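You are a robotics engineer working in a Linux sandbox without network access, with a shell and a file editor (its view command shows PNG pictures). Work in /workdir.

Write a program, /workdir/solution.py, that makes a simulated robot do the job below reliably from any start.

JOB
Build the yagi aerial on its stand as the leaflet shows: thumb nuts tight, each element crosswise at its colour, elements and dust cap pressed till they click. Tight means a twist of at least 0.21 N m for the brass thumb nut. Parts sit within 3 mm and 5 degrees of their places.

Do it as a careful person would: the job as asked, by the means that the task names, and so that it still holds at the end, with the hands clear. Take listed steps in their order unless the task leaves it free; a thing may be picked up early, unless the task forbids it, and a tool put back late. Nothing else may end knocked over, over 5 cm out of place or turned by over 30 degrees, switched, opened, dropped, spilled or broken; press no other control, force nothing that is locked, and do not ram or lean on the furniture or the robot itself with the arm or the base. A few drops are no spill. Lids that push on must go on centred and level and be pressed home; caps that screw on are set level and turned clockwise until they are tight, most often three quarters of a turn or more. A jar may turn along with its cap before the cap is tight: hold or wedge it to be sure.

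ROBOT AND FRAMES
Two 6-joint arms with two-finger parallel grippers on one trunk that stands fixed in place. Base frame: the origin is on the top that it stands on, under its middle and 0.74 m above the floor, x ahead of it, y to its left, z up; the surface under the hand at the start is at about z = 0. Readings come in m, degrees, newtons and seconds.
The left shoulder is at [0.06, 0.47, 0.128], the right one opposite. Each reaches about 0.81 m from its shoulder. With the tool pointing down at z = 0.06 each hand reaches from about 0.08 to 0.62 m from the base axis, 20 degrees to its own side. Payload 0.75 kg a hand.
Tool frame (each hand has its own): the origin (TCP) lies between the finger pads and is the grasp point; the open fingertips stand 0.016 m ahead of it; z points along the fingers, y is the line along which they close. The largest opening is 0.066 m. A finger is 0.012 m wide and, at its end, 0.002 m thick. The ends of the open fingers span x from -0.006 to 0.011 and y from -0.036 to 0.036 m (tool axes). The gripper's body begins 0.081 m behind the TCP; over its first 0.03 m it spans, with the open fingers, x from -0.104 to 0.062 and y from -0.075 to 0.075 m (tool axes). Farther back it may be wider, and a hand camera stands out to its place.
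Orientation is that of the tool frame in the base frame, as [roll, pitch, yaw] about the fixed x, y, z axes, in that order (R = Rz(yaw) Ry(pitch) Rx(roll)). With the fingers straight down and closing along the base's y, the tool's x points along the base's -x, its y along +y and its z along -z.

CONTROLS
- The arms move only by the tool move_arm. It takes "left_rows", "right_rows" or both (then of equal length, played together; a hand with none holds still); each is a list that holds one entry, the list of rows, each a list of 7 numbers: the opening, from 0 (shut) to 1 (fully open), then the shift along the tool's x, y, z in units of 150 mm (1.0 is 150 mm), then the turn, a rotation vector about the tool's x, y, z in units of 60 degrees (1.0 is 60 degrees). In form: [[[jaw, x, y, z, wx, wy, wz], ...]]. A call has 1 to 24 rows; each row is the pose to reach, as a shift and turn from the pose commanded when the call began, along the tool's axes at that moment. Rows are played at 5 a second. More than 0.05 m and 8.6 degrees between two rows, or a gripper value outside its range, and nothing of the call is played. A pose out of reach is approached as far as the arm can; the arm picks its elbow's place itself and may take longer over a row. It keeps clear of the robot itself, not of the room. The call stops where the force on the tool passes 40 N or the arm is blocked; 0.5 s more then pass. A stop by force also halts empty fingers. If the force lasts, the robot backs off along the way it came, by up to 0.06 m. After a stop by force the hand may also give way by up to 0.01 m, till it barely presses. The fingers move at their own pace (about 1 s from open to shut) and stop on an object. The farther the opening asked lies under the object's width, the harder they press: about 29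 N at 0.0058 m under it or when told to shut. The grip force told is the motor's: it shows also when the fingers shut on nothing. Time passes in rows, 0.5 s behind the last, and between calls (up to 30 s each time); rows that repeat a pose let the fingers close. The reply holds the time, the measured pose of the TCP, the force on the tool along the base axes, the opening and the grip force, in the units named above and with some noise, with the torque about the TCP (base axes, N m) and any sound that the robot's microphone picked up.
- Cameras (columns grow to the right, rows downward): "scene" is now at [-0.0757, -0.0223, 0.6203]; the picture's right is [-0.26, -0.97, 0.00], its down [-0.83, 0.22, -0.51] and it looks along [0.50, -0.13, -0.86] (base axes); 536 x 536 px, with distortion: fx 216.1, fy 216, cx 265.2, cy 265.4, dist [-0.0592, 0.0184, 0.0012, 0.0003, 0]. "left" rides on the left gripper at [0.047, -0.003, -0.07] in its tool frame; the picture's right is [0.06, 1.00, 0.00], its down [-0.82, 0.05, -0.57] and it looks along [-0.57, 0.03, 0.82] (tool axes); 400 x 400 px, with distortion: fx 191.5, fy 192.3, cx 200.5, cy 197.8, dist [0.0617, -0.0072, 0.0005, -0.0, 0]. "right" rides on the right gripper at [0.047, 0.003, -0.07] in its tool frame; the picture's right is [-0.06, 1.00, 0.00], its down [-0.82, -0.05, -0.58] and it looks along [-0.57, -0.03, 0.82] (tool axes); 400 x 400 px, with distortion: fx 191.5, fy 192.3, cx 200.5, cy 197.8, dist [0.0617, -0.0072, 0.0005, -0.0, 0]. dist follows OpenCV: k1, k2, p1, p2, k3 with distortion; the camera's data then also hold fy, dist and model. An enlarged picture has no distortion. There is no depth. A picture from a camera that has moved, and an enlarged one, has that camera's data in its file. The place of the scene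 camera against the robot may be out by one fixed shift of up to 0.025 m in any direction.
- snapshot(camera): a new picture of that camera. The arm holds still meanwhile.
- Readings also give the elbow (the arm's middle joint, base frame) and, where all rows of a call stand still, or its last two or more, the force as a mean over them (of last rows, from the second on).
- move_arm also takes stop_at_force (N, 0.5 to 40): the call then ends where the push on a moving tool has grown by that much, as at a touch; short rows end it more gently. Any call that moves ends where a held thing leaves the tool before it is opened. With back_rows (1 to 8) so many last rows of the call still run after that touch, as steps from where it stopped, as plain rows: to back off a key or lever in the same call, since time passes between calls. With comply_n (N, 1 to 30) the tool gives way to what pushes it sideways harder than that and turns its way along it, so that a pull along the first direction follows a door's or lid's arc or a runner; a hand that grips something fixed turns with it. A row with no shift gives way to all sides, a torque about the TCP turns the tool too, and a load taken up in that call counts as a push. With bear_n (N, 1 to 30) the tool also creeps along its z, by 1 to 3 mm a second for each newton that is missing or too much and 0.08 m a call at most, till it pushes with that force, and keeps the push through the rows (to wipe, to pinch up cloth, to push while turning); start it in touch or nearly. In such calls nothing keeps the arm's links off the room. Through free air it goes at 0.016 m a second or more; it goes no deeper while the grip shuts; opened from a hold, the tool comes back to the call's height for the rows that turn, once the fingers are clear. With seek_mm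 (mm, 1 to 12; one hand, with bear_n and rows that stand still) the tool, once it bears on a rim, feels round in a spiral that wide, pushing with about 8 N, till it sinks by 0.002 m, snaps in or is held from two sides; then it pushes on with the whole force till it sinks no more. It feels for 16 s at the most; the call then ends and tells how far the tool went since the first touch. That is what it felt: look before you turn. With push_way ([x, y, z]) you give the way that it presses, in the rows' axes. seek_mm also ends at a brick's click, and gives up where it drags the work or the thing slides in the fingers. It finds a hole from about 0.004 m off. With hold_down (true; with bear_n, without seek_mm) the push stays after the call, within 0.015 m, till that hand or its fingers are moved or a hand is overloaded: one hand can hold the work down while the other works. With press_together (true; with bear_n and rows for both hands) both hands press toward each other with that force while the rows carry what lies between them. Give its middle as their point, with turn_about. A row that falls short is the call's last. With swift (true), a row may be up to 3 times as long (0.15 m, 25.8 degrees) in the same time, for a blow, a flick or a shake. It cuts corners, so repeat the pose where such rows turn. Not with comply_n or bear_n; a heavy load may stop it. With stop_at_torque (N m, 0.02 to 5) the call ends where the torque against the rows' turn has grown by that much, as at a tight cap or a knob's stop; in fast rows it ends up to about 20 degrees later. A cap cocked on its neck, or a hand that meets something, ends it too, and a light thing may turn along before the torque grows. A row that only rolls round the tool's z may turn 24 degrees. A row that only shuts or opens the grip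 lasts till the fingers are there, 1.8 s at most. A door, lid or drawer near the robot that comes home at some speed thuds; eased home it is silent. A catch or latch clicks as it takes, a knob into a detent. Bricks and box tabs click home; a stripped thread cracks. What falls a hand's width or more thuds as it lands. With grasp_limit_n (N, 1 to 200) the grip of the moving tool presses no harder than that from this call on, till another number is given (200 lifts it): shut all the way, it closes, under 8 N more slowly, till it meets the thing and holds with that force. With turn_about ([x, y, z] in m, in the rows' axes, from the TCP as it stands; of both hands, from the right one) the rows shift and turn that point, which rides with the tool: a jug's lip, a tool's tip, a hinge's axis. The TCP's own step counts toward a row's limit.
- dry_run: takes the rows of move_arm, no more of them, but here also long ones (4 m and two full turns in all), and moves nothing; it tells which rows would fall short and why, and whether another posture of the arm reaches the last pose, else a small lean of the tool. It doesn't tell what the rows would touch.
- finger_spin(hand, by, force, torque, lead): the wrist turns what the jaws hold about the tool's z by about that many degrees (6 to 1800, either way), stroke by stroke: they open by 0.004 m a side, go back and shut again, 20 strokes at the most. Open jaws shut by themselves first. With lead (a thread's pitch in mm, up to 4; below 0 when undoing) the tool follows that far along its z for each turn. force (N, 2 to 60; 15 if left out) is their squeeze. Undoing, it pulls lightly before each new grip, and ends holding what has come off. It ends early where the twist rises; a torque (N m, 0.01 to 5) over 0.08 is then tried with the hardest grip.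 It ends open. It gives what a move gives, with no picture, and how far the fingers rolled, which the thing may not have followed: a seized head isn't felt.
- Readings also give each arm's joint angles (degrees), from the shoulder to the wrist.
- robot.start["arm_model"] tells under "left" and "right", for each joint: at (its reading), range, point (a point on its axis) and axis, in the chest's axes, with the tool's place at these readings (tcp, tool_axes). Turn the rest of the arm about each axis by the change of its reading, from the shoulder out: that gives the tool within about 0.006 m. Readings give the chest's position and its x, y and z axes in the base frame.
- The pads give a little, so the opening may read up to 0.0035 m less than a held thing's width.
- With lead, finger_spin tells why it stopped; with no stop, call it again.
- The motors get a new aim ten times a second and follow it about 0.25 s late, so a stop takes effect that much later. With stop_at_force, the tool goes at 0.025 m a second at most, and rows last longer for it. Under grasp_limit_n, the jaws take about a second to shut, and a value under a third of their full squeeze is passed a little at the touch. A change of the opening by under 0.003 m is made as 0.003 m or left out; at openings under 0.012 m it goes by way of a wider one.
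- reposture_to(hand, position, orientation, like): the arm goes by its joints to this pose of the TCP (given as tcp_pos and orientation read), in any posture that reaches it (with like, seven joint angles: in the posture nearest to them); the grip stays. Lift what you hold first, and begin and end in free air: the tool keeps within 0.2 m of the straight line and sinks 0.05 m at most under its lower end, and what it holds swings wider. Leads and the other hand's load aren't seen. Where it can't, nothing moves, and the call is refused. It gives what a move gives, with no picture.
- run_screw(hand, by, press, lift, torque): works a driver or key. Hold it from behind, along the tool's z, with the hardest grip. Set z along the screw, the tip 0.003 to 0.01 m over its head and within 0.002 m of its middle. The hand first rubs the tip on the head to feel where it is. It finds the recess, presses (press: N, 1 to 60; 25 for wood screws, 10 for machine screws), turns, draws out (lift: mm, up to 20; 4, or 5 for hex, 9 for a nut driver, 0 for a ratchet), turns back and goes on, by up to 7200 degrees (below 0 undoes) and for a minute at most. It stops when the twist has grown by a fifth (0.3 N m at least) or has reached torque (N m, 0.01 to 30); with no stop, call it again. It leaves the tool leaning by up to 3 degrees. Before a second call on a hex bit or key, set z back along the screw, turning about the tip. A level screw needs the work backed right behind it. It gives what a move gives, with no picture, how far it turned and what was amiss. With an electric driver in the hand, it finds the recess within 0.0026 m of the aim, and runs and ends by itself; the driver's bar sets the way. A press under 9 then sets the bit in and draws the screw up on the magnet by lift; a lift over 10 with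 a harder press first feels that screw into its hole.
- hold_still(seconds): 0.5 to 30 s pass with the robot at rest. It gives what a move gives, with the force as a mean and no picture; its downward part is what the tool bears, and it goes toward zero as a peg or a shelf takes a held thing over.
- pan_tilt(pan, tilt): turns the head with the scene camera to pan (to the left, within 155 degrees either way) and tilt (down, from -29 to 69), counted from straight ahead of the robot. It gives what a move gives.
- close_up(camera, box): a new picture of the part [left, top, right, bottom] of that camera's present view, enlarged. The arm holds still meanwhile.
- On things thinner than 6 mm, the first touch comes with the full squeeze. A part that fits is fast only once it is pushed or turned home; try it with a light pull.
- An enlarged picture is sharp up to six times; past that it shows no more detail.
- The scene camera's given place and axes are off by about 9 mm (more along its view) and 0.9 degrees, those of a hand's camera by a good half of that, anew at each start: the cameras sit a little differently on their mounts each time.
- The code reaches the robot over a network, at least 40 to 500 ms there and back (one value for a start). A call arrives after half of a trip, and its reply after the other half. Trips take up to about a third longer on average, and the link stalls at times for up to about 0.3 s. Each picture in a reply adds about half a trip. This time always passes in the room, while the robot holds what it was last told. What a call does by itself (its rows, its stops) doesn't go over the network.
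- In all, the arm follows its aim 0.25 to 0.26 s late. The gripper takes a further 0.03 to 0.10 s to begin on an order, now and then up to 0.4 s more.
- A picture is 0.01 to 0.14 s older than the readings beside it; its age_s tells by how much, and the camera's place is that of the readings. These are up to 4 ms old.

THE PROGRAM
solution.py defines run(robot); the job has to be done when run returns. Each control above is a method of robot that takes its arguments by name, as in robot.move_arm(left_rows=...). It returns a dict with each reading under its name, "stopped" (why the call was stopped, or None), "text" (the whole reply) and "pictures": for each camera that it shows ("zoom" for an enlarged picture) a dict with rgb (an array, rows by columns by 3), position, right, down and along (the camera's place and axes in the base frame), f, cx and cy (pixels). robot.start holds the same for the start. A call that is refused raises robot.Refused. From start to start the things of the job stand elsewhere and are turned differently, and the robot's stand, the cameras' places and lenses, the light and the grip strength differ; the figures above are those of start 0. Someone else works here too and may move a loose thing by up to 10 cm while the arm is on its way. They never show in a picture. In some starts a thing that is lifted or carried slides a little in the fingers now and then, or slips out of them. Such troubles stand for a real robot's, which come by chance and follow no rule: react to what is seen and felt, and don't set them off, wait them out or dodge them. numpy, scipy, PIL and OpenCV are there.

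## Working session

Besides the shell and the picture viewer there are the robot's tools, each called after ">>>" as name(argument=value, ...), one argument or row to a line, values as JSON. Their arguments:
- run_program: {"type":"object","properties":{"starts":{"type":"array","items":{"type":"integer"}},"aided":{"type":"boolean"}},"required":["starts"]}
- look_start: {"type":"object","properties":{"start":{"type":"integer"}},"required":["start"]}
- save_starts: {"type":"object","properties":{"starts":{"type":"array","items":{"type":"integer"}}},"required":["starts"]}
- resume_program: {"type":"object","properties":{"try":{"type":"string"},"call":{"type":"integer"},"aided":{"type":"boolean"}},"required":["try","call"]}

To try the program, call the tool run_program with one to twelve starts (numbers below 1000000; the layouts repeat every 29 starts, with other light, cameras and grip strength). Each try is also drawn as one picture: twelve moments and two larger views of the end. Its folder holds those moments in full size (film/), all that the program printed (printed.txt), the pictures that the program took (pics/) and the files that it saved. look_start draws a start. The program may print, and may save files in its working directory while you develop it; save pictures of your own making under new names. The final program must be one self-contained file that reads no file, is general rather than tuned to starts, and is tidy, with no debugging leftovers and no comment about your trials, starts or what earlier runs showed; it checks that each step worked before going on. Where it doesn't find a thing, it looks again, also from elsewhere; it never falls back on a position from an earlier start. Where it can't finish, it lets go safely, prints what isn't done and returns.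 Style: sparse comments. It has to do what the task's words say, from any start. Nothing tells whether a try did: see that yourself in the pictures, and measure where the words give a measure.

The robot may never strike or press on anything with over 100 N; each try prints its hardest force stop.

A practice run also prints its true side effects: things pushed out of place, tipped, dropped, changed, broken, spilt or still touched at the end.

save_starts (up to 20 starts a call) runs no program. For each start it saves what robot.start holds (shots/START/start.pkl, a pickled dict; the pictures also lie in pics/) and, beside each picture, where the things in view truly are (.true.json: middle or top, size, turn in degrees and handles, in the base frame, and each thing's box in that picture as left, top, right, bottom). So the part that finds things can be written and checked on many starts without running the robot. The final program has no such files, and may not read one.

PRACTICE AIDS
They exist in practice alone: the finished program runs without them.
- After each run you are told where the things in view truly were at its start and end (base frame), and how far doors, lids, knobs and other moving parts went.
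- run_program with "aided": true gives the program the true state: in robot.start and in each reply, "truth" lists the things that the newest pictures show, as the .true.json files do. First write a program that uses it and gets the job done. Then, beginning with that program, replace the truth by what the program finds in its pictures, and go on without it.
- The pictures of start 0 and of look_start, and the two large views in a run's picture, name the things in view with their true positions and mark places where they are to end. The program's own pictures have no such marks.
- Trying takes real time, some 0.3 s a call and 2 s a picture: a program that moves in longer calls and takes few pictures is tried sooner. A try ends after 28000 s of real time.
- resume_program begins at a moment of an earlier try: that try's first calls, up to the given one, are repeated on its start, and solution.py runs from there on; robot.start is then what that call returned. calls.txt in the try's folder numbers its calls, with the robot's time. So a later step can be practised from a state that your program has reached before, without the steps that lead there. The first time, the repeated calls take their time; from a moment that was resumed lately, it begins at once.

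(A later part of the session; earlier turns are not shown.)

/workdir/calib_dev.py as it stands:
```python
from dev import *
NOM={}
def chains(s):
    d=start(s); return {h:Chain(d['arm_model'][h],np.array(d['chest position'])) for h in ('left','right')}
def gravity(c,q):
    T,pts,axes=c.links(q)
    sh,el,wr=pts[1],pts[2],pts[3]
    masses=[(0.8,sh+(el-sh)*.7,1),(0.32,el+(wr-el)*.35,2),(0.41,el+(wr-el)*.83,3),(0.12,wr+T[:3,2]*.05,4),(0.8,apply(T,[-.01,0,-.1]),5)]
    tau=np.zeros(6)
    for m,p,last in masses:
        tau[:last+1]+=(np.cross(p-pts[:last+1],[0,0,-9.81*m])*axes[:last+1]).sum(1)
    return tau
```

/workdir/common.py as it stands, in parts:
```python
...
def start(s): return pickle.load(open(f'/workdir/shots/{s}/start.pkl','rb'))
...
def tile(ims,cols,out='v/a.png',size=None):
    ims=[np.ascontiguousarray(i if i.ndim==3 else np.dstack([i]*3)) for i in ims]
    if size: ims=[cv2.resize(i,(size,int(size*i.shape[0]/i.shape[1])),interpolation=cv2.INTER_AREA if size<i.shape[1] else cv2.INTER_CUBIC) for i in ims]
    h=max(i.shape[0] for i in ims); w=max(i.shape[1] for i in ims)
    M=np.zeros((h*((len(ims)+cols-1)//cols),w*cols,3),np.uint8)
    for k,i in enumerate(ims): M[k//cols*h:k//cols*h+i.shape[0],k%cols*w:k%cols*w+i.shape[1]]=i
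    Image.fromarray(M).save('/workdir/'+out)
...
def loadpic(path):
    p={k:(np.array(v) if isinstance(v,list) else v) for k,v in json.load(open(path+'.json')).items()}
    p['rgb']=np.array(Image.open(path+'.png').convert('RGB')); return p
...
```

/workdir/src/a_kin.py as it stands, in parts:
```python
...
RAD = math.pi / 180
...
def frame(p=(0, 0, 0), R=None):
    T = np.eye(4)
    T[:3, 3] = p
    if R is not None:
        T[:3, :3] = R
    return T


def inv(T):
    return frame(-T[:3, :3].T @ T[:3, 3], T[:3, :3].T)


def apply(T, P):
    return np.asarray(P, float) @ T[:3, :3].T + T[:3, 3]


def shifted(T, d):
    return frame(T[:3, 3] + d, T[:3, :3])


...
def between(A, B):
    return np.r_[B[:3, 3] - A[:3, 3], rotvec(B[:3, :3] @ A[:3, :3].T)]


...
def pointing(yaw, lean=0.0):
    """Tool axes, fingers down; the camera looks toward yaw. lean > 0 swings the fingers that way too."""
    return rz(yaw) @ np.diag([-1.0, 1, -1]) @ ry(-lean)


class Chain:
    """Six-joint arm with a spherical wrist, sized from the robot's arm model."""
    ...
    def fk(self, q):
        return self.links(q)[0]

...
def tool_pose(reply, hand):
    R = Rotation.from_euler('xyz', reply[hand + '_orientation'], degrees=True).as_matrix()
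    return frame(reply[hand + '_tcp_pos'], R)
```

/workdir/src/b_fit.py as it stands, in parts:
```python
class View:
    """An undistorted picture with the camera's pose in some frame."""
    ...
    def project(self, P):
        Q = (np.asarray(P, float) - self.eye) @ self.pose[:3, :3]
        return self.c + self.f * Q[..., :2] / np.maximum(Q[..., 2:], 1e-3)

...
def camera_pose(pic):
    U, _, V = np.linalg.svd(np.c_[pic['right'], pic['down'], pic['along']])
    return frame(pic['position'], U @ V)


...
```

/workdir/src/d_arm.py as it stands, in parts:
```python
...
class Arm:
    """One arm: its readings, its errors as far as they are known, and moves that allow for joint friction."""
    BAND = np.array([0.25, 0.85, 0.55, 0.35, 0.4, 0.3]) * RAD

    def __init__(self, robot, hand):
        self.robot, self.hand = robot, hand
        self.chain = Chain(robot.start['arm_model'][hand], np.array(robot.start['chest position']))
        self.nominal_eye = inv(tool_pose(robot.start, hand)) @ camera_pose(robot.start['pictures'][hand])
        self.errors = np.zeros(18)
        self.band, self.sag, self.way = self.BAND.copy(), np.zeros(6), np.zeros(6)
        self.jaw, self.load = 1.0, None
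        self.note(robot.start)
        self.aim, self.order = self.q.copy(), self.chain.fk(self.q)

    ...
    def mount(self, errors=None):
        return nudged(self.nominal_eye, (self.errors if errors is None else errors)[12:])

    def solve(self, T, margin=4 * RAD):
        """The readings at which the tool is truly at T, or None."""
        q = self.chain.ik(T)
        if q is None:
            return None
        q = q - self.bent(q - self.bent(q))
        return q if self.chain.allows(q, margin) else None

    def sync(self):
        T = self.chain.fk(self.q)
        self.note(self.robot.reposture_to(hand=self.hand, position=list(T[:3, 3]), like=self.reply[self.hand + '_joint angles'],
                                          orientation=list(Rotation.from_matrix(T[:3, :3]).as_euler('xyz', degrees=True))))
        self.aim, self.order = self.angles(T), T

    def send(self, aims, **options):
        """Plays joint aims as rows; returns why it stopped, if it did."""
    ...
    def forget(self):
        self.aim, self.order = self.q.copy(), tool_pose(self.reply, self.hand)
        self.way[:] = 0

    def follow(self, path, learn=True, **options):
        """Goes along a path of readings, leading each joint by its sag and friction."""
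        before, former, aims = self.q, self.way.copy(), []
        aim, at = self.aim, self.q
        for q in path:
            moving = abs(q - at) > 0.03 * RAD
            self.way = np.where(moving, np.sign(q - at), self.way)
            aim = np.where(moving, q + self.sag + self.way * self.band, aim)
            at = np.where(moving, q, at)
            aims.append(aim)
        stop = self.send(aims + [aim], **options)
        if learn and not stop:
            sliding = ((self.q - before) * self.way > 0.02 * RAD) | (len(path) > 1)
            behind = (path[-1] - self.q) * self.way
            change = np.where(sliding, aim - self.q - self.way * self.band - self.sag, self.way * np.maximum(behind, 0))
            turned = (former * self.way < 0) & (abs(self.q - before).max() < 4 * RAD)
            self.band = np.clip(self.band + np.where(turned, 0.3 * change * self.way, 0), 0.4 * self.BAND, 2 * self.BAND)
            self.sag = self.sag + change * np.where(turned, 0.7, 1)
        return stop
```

View /workdir/v/a.png

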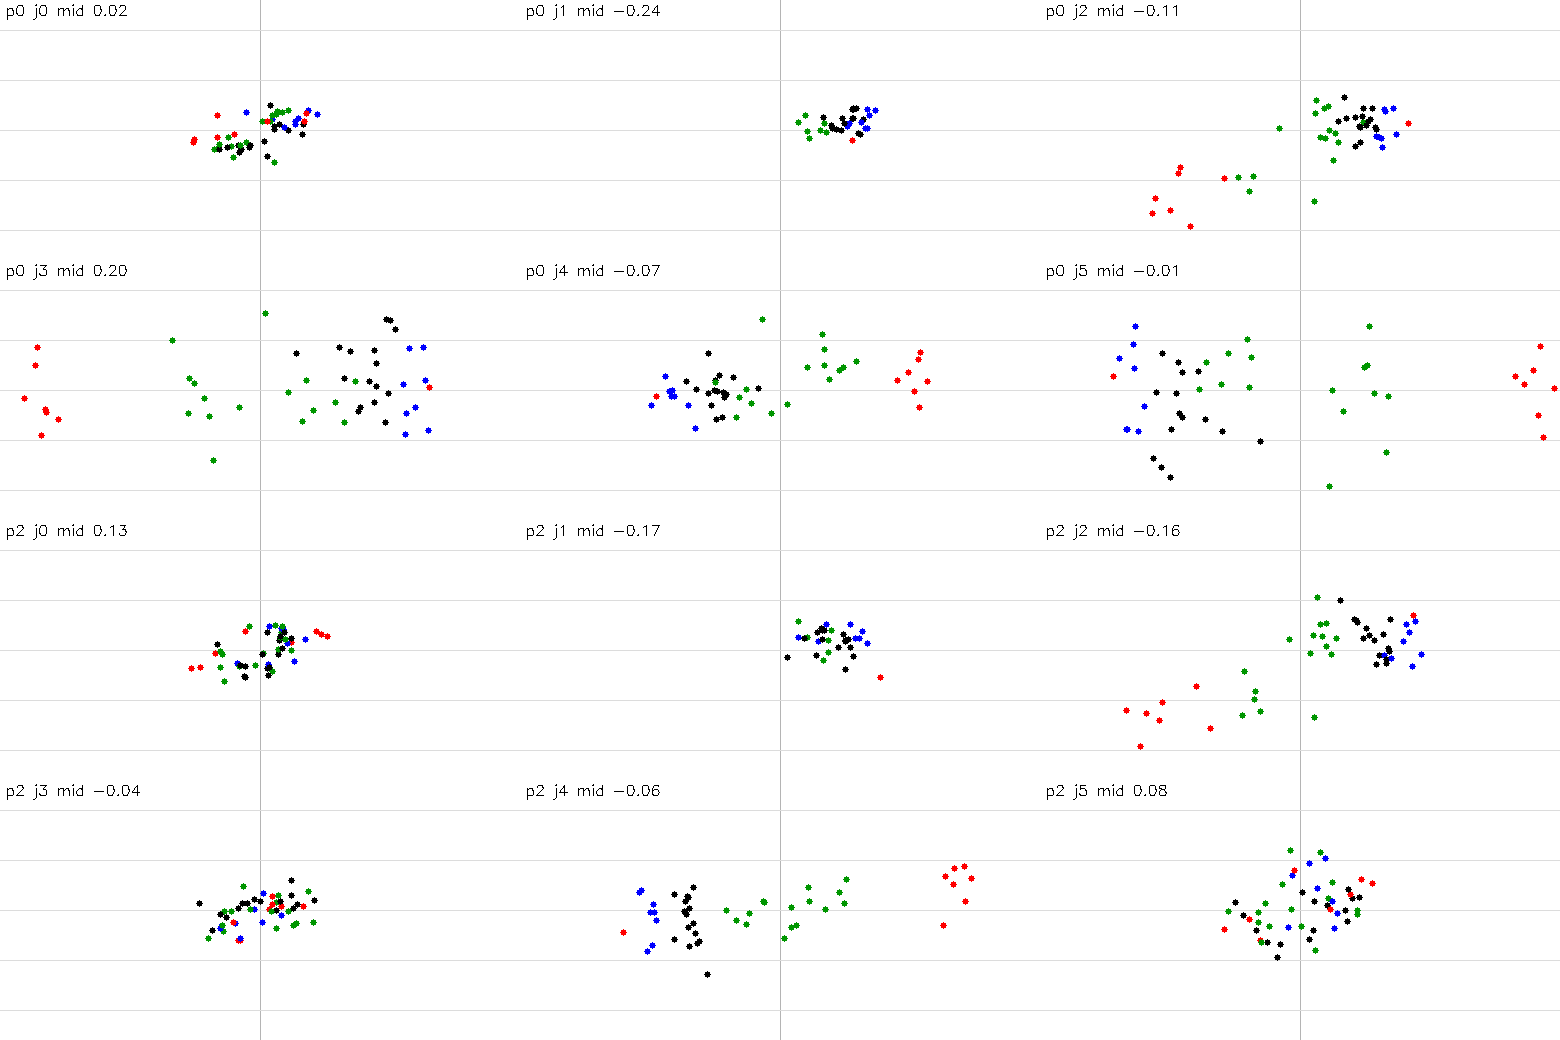

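```bash
cd /workdir; cat > t.py <<'E'
from calib_dev import *
o=pickle.load(open('runs/010_start1/out.pkl','rb')); C=chains(1); d=start(1)
for h in ('left','right'):
    X=[];Y=[];Z=[]
    for x in o:
        if x['name']=='cal' and x['h']==h:
            T=tool_pose(x['r'],h); F=C[h].fk(np.array(x['r'][h+'_joint angles'])[Chain.USED]*RAD); cam=camera_pose(x['z'])
            X.append(inv(T)@cam); Y.append(inv(F)@cam); Z.append(inv(F)@T)
    for n,M in (('pose->cam',X),('joints->cam',Y),('joints->pose',Z)):
        E=np.array([between(M[0],m) for m in M])*np.r_[[1e3]*3,[1/RAD]*3]; print(h,n,E.std(0))
print(x['r'][h+'_tcp_pos'],x['r'][h+'_orientation'],x['r'][h+'_joint angles'],x['z']['position'].tolist(),x['z']['right'].tolist())
L=pickle.load(open('runs/008_start1/log_right.pkl','rb'))
for l in L[:9]: print(l['tag'],l['r']['right_tcp_pos'],l['r']['right_orientation'],l['r']['right_joint angles'], l['r']['left_tcp_pos'],l['r']['left_orientation'],l['r']['left_joint angles'])
E
python3 t.py
```

```text
left pose->cam [0.42 0.29 0.2  0.07 0.09 0.04]
left joints->cam [0.42 0.37 0.29 0.07 0.1  0.05]
left joints->pose [0.24 0.22 0.23 0.05 0.05 0.05]
right pose->cam [0.45 0.25 0.22 0.08 0.05 0.03]
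right joints->cam [0.46 0.37 0.37 0.08 0.07 0.05]
right joints->pose [0.24 0.3  0.29 0.05 0.04 0.05]
[0.2963, -0.0188, 0.2155] [-179.2, 0.3, -171.1] [62.6, 35.0, 0.0, 40.5, -0.8, 105.1, 53.5] [0.2484, -0.022, 0.2859] [-0.0947, 0.9954, -0.0131]
go [0.3002, -0.1247, 0.1281] [-178.9, 0.0, -160.2] [55.6, 14.5, 0.0, 90.2, -0.9, 76.0, 36.0] [0.2909, 0.3017, 0.352] [179.7, -0.3, -179.9] [36.1, -9.1, 0.0, 75.9, 0.0, 113.6, 36.1]
dither [0.3002, -0.1222, 0.1091] [-177.6, -2.0, -160.1] [55.7, 17.4, 0.0, 89.7, -0.8, 76.0, 36.0] [0.2909, 0.3018, 0.3521] [179.7, -0.3, -179.9] [36.1, -9.0, 0.0, 75.9, 0.0, 113.7, 36.1]
  hold [0.3003, -0.1219, 0.1094] [-177.6, -1.9, -160.1] [55.8, 17.4, 0.0, 89.6, -0.8, 76.0, 36.0] [0.2909, 0.3018, 0.3521] [179.7, -0.3, -179.9] [36.1, -9.0, 0.0, 75.8, 0.0, 113.7, 36.1]
dither [0.2996, -0.1217, 0.1226] [-178.7, -0.6, -159.9] [55.8, 15.5, 0.0, 89.7, -0.7, 76.1, 35.8] [0.2909, 0.3018, 0.3521] [179.7, -0.3, -179.9] [36.1, -9.0, 0.0, 75.8, 0.0, 113.7, 36.1]
  hold [0.2997, -0.1217, 0.1228] [-178.7, -0.6, -159.9] [55.8, 15.5, 0.0, 89.7, -0.7, 76.1, 35.8] [0.2909, 0.3018, 0.3521] [179.7, -0.3, -179.9] [36.1, -9.0, 0.0, 75.8, 0.0, 113.7, 36.1]
dither [0.3, -0.1223, 0.109] [-177.6, -2.0, -160.3] [55.7, 17.3, 0.0, 89.8, -0.8, 75.9, 36.1] [0.2909, 0.3018, 0.3522] [179.7, -0.4, -179.9] [36.1, -9.0, 0.0, 75.8, 0.0, 113.7, 36.1]
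  hold [0.3001, -0.1221, 0.1093] [-177.7, -1.9, -160.3] [55.7, 17.3, 0.0, 89.7, -0.8, 75.9, 36.1] [0.2909, 0.3018, 0.3522] [179.7, -0.4, -179.9] [36.1, -9.0, 0.0, 75.8, 0.0, 113.7, 36.1]
dither [0.3, -0.1214, 0.1231] [-178.7, -0.5, -160.1] [55.8, 15.5, 0.0, 89.6, -0.7, 76.0, 36.0] [0.2909, 0.3018, 0.3522] [179.7, -0.4, -179.9] [36.1, -9.0, 0.0, 75.8, 0.0, 113.7, 36.1]
  hold [0.3, -0.1213, 0.1234] [-178.8, -0.4, -160.1] [55.8, 15.5, 0.0, 89.6, -0.8, 76.0, 36.0] [0.2909, 0.3018, 0.3522] [179.7, -0.4, -179.9] [36.1, -9.0, 0.0, 75.8, 0.0, 113.7, 36.1]
```

```bash
cd /workdir; cat > t.py <<'E'
from calib_dev import *
c=chains(1)['right']
L=pickle.load(open('runs/011_start1/log.pkl','rb'))
for pose in range(3):
    S=L[pose*48:(pose+1)*48]; print('pose',pose,S[0]['m']/RAD)
    for r in S[6:30]:
        e=between(c.fk(r['aim']),c.fk(r['m']))*np.r_[[1e3]*3,[1/RAD]*3]
        if pose!=1: print(r['j'],e,'moved',(r['m']-r['q0'])/RAD,'lead',(r['aim']-r['m'])/RAD)
    D=[r for r in S if r['j'] in(1,4,5) and (r['m']-r['q0'])[1]>0.1*RAD and (r['m']-r['q0'])[2]>.1*RAD]
    E=np.array([between(c.fk(r['aim']),c.fk(r['m']))*np.r_[[1e3]*3,[1/RAD]*3] for r in D]); print('mean',E.mean(0),'sd',E.std(0))
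E
python3 t.py
```

```text
pose 0 [ 53.72  12.19 103.55  55.44  33.07 -75.72]
0 [  0.26  -2.04 -25.6   -2.62   1.73   0.04] moved [ -0.37  -3.51  -2.94 -10.33   3.97  11.62] lead [ 0.17 -2.4  -0.48  0.45 -0.25 -0.26]
1 [ 1.12 -1.02 -2.06 -0.43  0.06  0.05] moved [ 0.68  0.94  1.8   5.45 -3.37 -6.11] lead [ 0.17 -0.21  0.11  0.63 -0.23 -0.4 ]
2 [-1.13  0.36 -2.24 -0.16 -0.25  0.28] moved [-0.42  0.4   0.25  0.37  1.18 -0.56] lead [-0.17 -0.17 -0.14 -0.12  0.21  0.5 ]
3 [-1.37 -2.91 -6.82 -0.74  0.6   0.21] moved [ 0.06  0.18 -0.45 -0.52 -0.39  0.92] lead [ 0.17 -0.32 -0.57 -0.06 -0.35  0.24]
4 [-1.91  0.11 -1.92 -0.3   0.16  0.24] moved [-0.07  0.39  0.89  2.43 -0.79 -2.97] lead [-0.18 -0.12 -0.07  0.29 -0.09 -0.24]
5 [-1.51  0.   -1.88 -0.39  0.03  0.29] moved [-0.02  1.41  0.79  2.66 -0.64 -3.37] lead [-0.15 -0.14  0.02  0.6  -0.1  -0.41]
0 [ -0.91  -1.33 -25.67  -2.28   1.53   0.02] moved [-0.13 -2.35 -4.26 -9.7   3.94 11.77] lead [-0.02 -2.28 -0.8  -0.26  0.23  0.43]
1 [ 0.32 -1.28 -2.92 -0.3  -0.05  0.19] moved [ 0.31  0.98  1.34  4.36 -2.36 -5.69] lead [ 0.14 -0.18 -0.2  -0.03 -0.08  0.45]
2 [-1.4   0.11 -3.95 -0.47 -0.12  0.12] moved [-0.14  0.44  0.08 -1.    0.4   1.61] lead [-0.26 -0.27 -0.18  0.32  0.33 -0.07]
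3 [ -1.39   0.49 -20.15  -1.84   1.27   0.26] moved [-0.16  0.01 -0.09  1.15 -0.22 -1.25] lead [-0.14 -2.13 -0.1   0.08 -0.07  0.05]
4 [ 0.19 -0.18 -2.32 -0.32  0.09 -0.07] moved [ 0.38  0.56  0.63  1.47 -0.74 -1.81] lead [-0.02 -0.23  0.02  0.32  0.07 -0.31]
5 [-1.93  0.45 -2.83 -0.32  0.16  0.34] moved [-0.33  1.31  1.    3.39 -0.58 -4.17] lead [-0.18 -0.28 -0.    0.17 -0.12 -0.03]
0 [  0.79  -1.79 -24.5   -2.32   1.54  -0.09] moved [ 0.43 -4.96 -1.15 -9.27  2.83 11.14] lead [ 0.19 -2.28 -0.6  -0.02  0.02  0.19]
1 [ 0.52 -0.73 -1.85 -0.4   0.03  0.06] moved [ 0.25  1.37  1.5   4.54 -2.42 -5.3 ] lead [ 0.08 -0.16  0.08  0.62 -0.14 -0.42]
2 [ 0.48  1.04 -1.99 -0.45 -0.31 -0.32] moved [ 0.05  0.33  0.06  0.01 -0.06  0.17] lead [-0.3  -0.24  0.19  0.97  0.63 -0.97]
3 [  0.11   1.52 -18.28  -1.57   0.98   0.11] moved [-0.34 -0.02  0.17  1.45  0.81 -1.78] lead [-0.12 -2.17  0.13 -0.12  0.15  0.27]
4 [ 1.34 -0.07 -1.51 -0.3   0.01 -0.13] moved [ 0.38  0.78  0.4   0.27 -1.79 -0.32] lead [ 0.07 -0.25  0.21  0.57  0.01 -0.52]
5 [-1.13  0.36 -1.43 -0.4  -0.04  0.16] moved [-0.09  1.1   1.07  3.72 -0.44 -4.38] lead [-0.2  -0.12  0.11  0.81  0.05 -0.69]
0 [  0.74  -2.04 -24.48  -2.57   1.45  -0.21] moved [  0.4   -3.55  -3.01 -10.11   3.35  12.05] lead [ 0.1  -2.22 -0.55  0.63  0.1  -0.48]
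1 [ 0.88 -0.47 -1.83 -0.27  0.26 -0.13] moved [ 0.03  1.5   1.47  5.61 -2.25 -6.08] lead [ 0.12 -0.22  0.09  0.29 -0.14 -0.4 ]
2 [ 1.73 -0.2  -2.42 -0.28 -0.   -0.22] moved [ 0.02  0.17  0.12 -0.87  0.15  0.38] lead [ 0.1  -0.32  0.11  0.27  0.15 -0.22]
3 [  0.58  -0.16 -20.7   -2.02   1.21   0.22] moved [ 0.   -0.03  0.05  0.44  0.01 -0.51] lead [ 0.1  -2.31  0.06  0.29 -0.22  0.01]
4 [ 0.05 -1.24 -3.12 -0.53  0.02  0.11] moved [ 0.04  0.54  0.75  1.69 -0.86 -1.81] lead [ 0.05 -0.19 -0.09  0.59 -0.08 -0.3 ]
5 [-2.08 -0.35 -1.88 -0.52  0.1   0.15] moved [ 0.01  1.18  0.72  3.26 -0.86 -3.41] lead [-0.24 -0.02 -0.08  0.91  0.02 -0.88]
mean [-0.45 -0.6  -2.13 -0.33  0.08  0.15] sd [1.15 0.66 0.46 0.12 0.1  0.19]
pose 1 [  -8.16  -14.66  136.4    51.53   76.09 -119.35]
mean [-0.35 -0.77  0.37 -0.34  0.03  0.18] sd [0.4  0.53 0.4  0.11 0.13 0.18]
pose 2 [62.22 14.05 88.8   0.16 77.4  32.28]
0 [  0.92  -3.29 -18.09  -2.55   1.28  -0.08] moved [ 0.65 -3.37 -2.17  0.09  5.49  0.52] lead [ 0.32 -2.11 -0.53 -0.01 -0.22  0.24]
1 [ 1.46 -1.93  0.23 -0.32  0.26 -0.07] moved [ 0.09  0.07  2.71  0.09 -3.56  0.06] lead [ 0.35 -0.05  0.12 -0.1  -0.47  0.3 ]
2 [-0.9  -4.14 -4.02 -0.6   0.57 -0.13] moved [ 0.09  0.54  0.04 -0.27 -0.06  0.16] lead [ 0.26  0.03 -0.84 -0.25  0.02  0.2 ]
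3 [-1.4  -2.85 -3.61 -0.69  0.14 -0.19] moved [ 0.03  0.15 -0.42 -0.06  0.18  0.05] lead [-0.09 -0.04 -0.65  0.19  0.02 -0.33]
4 [-0.52 -0.72 -0.87 -0.25 -0.14 -0.18] moved [-0.05  0.29  1.65  0.2  -1.82 -0.11] lead [-0.13  0.01 -0.18  0.25  0.02 -0.39]
5 [-1.03 -0.55 -0.36 -0.28  0.03 -0.07] moved [-0.04  0.81  0.81  0.21 -1.51 -0.21] lead [-0.14 -0.01 -0.05  0.11 -0.19 -0.25]
0 [ -0.33  -3.09 -19.02  -2.38   1.56   0.09] moved [-0.04 -1.8  -4.84 -0.09  7.05 -0.01] lead [ 0.31 -2.05 -0.8  -0.35  0.02  0.47]
1 [ 0.7  -1.71 -0.97  0.03  0.33  0.16] moved [ 0.12  0.43  2.58 -0.08 -4.04  0.14] lead [ 0.34  0.09 -0.33 -0.32  0.11  0.59]
2 [-0.87 -3.46 -4.43 -0.63  0.38 -0.12] moved [ 0.21  0.49 -0.32 -0.26  0.73  0.68] lead [ 0.13 -0.07 -0.78 -0.06  0.12  0.03]
3 [ -0.32  -1.   -15.61  -2.17   0.94   0.14] moved [-0.32  0.06 -0.02  0.49 -0.23 -1.06] lead [-0.04 -2.1  -0.06  0.14 -0.2   0.06]
4 [ 1.28 -1.63 -1.44 -0.13  0.18 -0.07] moved [ 0.01  0.13  1.3  -0.23 -1.76  0.48] lead [ 0.31 -0.05 -0.22 -0.11  0.07  0.28]
5 [ 1.45 -2.02 -0.62 -0.34  0.19 -0.19] moved [ 0.12  0.88  0.98 -0.09 -1.44  0.15] lead [ 0.31 -0.08 -0.02 -0.02 -0.3   0.13]
0 [ -1.25  -1.63 -18.92  -2.22   1.17  -0.08] moved [-0.97 -2.57 -4.02  0.38  6.24 -1.17] lead [-0.05 -1.99 -0.87 -0.    0.36 -0.12]
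1 [-0.9  -0.03 -0.81 -0.03  0.26 -0.16] moved [-0.1   1.16  2.18 -0.32 -3.26 -0.03] lead [-0.   -0.05 -0.08 -0.23 -0.01 -0.09]
2 [  2.31  -1.53 -15.01  -1.9    0.95  -0.21] moved [-0.02 -0.04  0.1   0.06  0.03 -0.24] lead [ 0.36 -2.05 -0.03  0.04 -0.03  0.14]
3 [  1.85  -1.03 -15.1   -1.76   1.12   0.24] moved [ 0.05 -0.01  0.04  0.23 -0.05 -0.02] lead [ 0.38 -2.08 -0.02 -0.2   0.01  0.68]
4 [ 0.51 -1.4  -1.36 -0.    0.26 -0.14] moved [ 0.08  0.4   1.19 -0.47 -1.54  0.72] lead [ 0.26  0.02 -0.31 -0.24  0.16  0.2 ]
5 [ 0.83 -1.27 -0.94 -0.42  0.24 -0.05] moved [-0.37  1.11  0.6   0.22 -1.37 -0.84] lead [ 0.19 -0.23  0.15 -0.02 -0.4   0.15]
0 [  0.99  -2.41 -18.33  -2.25   1.18   0.08] moved [ 0.78 -2.96 -3.87  0.02  6.11  0.78] lead [ 0.29 -2.04 -0.69 -0.04  0.2   0.38]
1 [-0.28 -0.11 -0.31 -0.09  0.08  0.17] moved [ 0.02  1.3   2.47 -0.01 -3.4   0.22] lead [-0.01 -0.05  0.01 -0.03 -0.08  0.16]
2 [ -0.42   0.07 -15.36  -1.77   0.97  -0.07] moved [-0.09 -0.09  0.15  0.03  0.16 -0.2 ] lead [-0.03 -2.05 -0.13 -0.06  0.16 -0.08]
3 [ -1.46  -2.16 -17.04  -2.38   1.27  -0.07] moved [-0.    0.03 -0.64 -0.02  0.03  0.  ] lead [-0.03 -2.07 -0.38 -0.04 -0.24 -0.09]
4 [-0.62 -0.69 -0.39 -0.14  0.05 -0.07] moved [ 0.02  0.35  1.61 -0.06 -1.69  0.04] lead [-0.04  0.05 -0.14  0.03 -0.05 -0.12]
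5 [-1.14 -0.78 -0.78 -0.35  0.11 -0.07] moved [ 0.01  0.95  1.12 -0.01 -1.72  0.02] lead [-0.12 -0.06 -0.07  0.06 -0.23 -0.21]
mean [ 0.22 -1.1  -0.88 -0.23  0.16 -0.05] sd [0.81 0.65 0.62 0.16 0.13 0.13]
```

```bash
cd /workdir; cat > t.py <<'E'
from dev import *
import collections
S=collections.defaultdict(list); crops=collections.defaultdict(list)
for s in range(29):
    for cam in ('scene','left','right'):
        p=loadpic(f'shots/{s}/pics/000_{cam}'); th=json.load(open(f'shots/{s}/pics/000_{cam}.true.json'))['things']
        rgb=p['rgb'].astype(float); g=(rgb[...,1]>rgb[...,0]*1.12)&(rgb[...,1]>rgb[...,2]*1.08)&(rgb[...,1]>40)
        if g.sum()<500: continue
        mat=np.median(rgb[g],0); S['mat_'+cam[:1].replace('r','l')].append(mat)
        for t in th:
            l,u,r,b=t['box']; k=t['name'].split()[0]
            if k=='aerial' or r-l<5 or min(l,u)<1 or max(r,b)>len(rgb)-2: continue
            cx,cy=(l+r)//2,(u+b)//2; R=max(r-l,b-u)//2+4
            c=p['rgb'][max(0,cy-R):cy+R,max(0,cx-R):cx+R]
            if cam!='scene': crops[k].append(cv2.resize(c,(80,80),interpolation=cv2.INTER_CUBIC))
for k in ('mat_s','mat_l'):
    a=np.array(S[k]); print(k,a.min(0),np.median(a,0),a.max(0),np.percentile(a[:,0]/a[:,1],[0,50,100]),np.percentile(a[:,2]/a[:,1],[0,50,100]))
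ims=[]
for k,v in crops.items():
    v=v[:20]; ims+=v+[v[0]*0]*(20-len(v))
tile(ims,20)
E
python3 t.py
```

```text
Traceback (most recent call last):
  File "/workdir/t.py", line 11, in <module>
    l,u,r,b=t['box']; k=t['name'].split()[0]
            ~^^^^^^^
KeyError: 'box'
```

View /workdir/v/a.png

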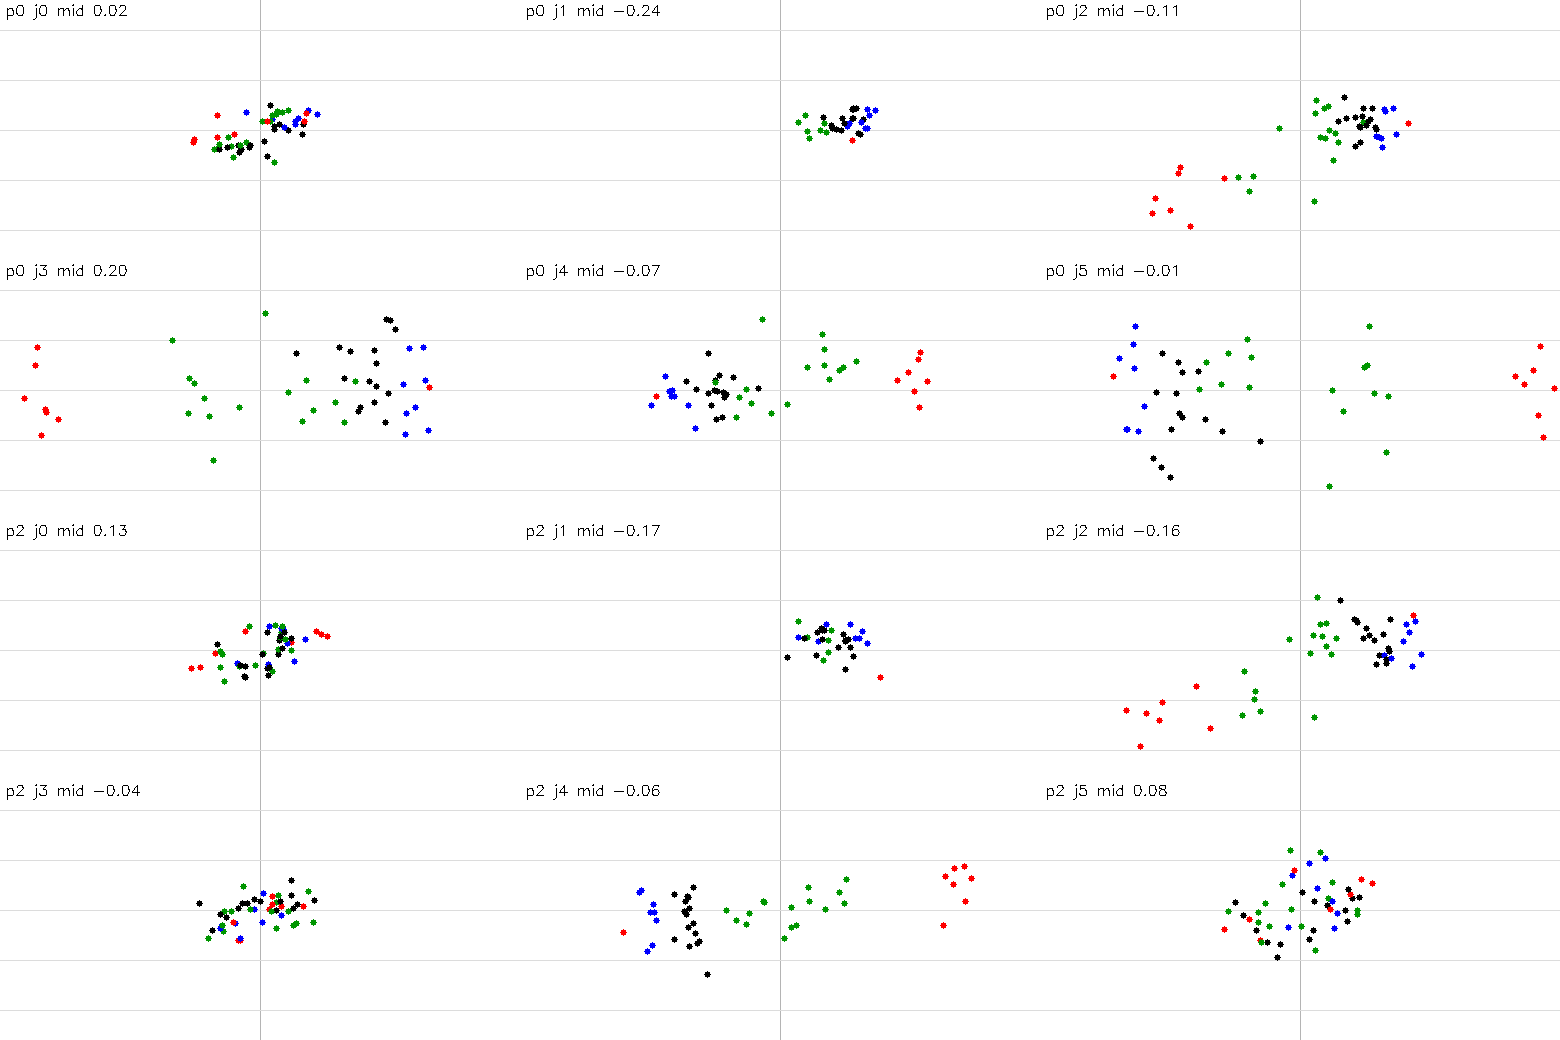

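```bash
cd /workdir; sed -i "s/^        for t in th:/        for t in [t for t in th if 'box' in t]:/" t.py; python3 t.py
```

```text
mat_s [72. 96. 68.] [ 85. 111.  83.] [102. 138. 103.] [0.72 0.76 0.82] [0.67 0.74 0.79]
mat_l [69. 90. 66.] [ 82. 107.  81.] [111. 148. 116.] [0.71 0.77 0.83] [0.7  0.75 0.82]
```

View /workdir/v/a.png

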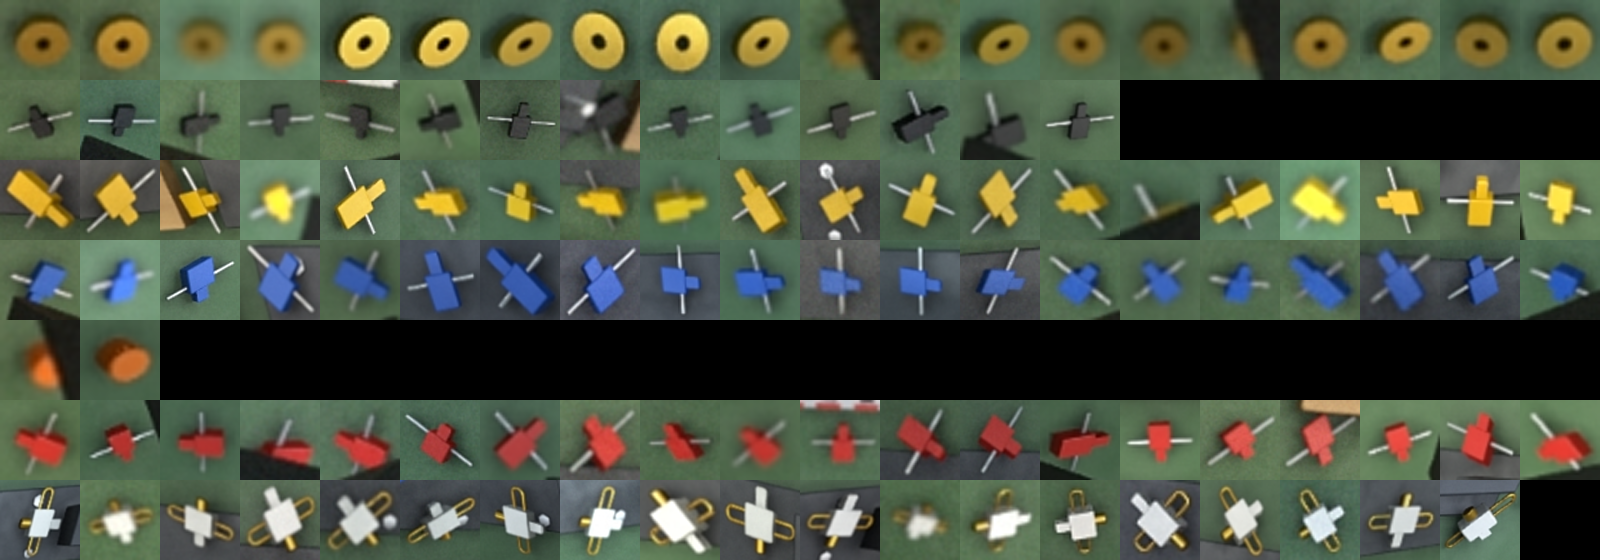

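```bash
cd /workdir; python3 - <<'E'
p='/workdir/src/d_arm.py'; s=open(p).read()
a=s.index("    def follow(")
s=s[:a]+'''    def follow(self, path, learn=True, **options):
        """Goes along a path of readings; each joint is led by what it lagged when it last went that way."""
        before, aims, joints = self.q, [], np.arange(6)
        aim, at, way = self.aim, self.q, self.way
        for q in path:
            moving = (abs(q - at) > 0.04 * RAD) | (joints > 2)
            way = np.where(moving, (q > at) & (joints < 3), way)
            aim, at = np.where(moving, q + self.lead[way, joints], aim), np.where(moving, q, at)
            aims.append(aim)
        stop = self.send(aims + [aim], **options)
        self.way = way
        if learn and not stop:
            miss = path[-1] - self.q
            sure = (abs(self.q - before) > 0.05 * RAD) | (miss * (2 * way - 1) > 0) | (joints > 2)
            change = np.clip(aim - self.q - self.lead[way, joints], -0.6 * RAD, 0.6 * RAD)
            self.lead[way, joints] += sure * change * [0.4, 0.6, 0.5, 0.3, 0.3, 0.3]
        return stop
'''
s=s.replace("    BAND = np.array([0.25, 0.85, 0.55, 0.35, 0.4, 0.3]) * RAD\n","")
s=s.replace("        self.band, self.sag, self.way = self.BAND.copy(), np.zeros(6), np.zeros(6)\n","        self.lead = np.array([[-0.15, -1.9, -0.7, 0, 0, 0], [0.15, -0.1, 0, 0, 0, 0]]) * RAD\n        self.way = np.zeros(6, int)\n")
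s=s.replace("        self.way[:] = 0\n","")
open(p,'w').write(s)
E
cat > src/x3.py <<'E'
import pickle
def run(robot):
    A={h:Arm(robot,h) for h in('left','right')}; out=[]; things={}
    def note(r):
        tr=r.get('truth') or []
        if isinstance(tr,dict): tr=tr.get('things',[])
        for t in tr: things[(t['name'],tuple(t.get('centre',t.get('top',()))))]=t
        return r
    def strip(r): return {k:v for k,v in r.items() if k not in('text','pictures')}
    note(robot.start)
    park={'left':frame([.14,.72,.3],pointing(72*RAD)),'right':frame([.14,-.72,.3],pointing(-72*RAD))}
    for h,a in A.items():
        a.sync(); T=a.pose(); a.follow([a.solve(shifted(T,[0,0,max(0,.27-T[2,3])])),a.solve(park[h])])
    for pan in (0,28,-28):
        r=robot.pan_tilt(pan=pan,tilt=56)
        s=note(robot.snapshot(camera='scene'))['pictures']['scene']; v=View(s,camera_pose(s))
        for P in {28:[(.2,.55),(.48,.5)],0:[(.3,.2),(.3,-.2),(.55,0),(.15,0)],-28:[(.2,-.55),(.48,-.5)]}[pan]:
            uv=v.project(np.array([*P,0])); size=s['f']*.8; b=np.clip(uv-size/2,0,536-size)
            z=note(robot.close_up(camera='scene',box=[int(v) for v in (*b,*(b+size))]))
            out.append(dict(name='scene',s=s,z=z['pictures']['zoom'],r=strip(r)))
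    for name,n in (('white',4),('orange',2),('brass',2),('black',1)):
        t=[t for t in things.values() if t['name'].startswith(name)]
        if not t: continue
        P=np.array(t[0]['centre']); h='left' if P[1]>0 else 'right'; a=A[h]; k=0
        for yaw in (0,90,180,270,45,135,225,315):
            T=frame([0,0,0],pointing(yaw*RAD)); T[:3,3]=P-apply(T@a.mount(),np.array([0,-.28,1])*.19)
            q=a.solve(T)
            if q is None or not .14<T[0,3]<.46 or k>=n: continue
            up=a.solve(shifted(a.pose(),[0,0,max(0,.2-a.pose()[2,3])])); up2=a.solve(shifted(T,[0,0,.1]))
            if up is None or up2 is None: continue
            a.follow([up,up2,q]); k+=1
            s=robot.snapshot(camera=h)['pictures'][h]
            z=robot.close_up(camera=h,box=[140,85,260,205])
            out.append(dict(name=name,h=h,s=s,z=z['pictures']['zoom'],r=strip(a.reply),t=t[0]))
        up=a.solve(shifted(a.pose(),[0,0,max(0,.2-a.pose()[2,3])]))
        a.follow([x for x in (up,a.solve(park[h])) if x is not None])
    pickle.dump(out,open('out.pkl','wb')); pickle.dump(things,open('things.pkl','wb'))
E
cat src/a_kin.py src/b_fit.py src/d_arm.py src/x3.py > solution.py
```

```text
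(no output)
```

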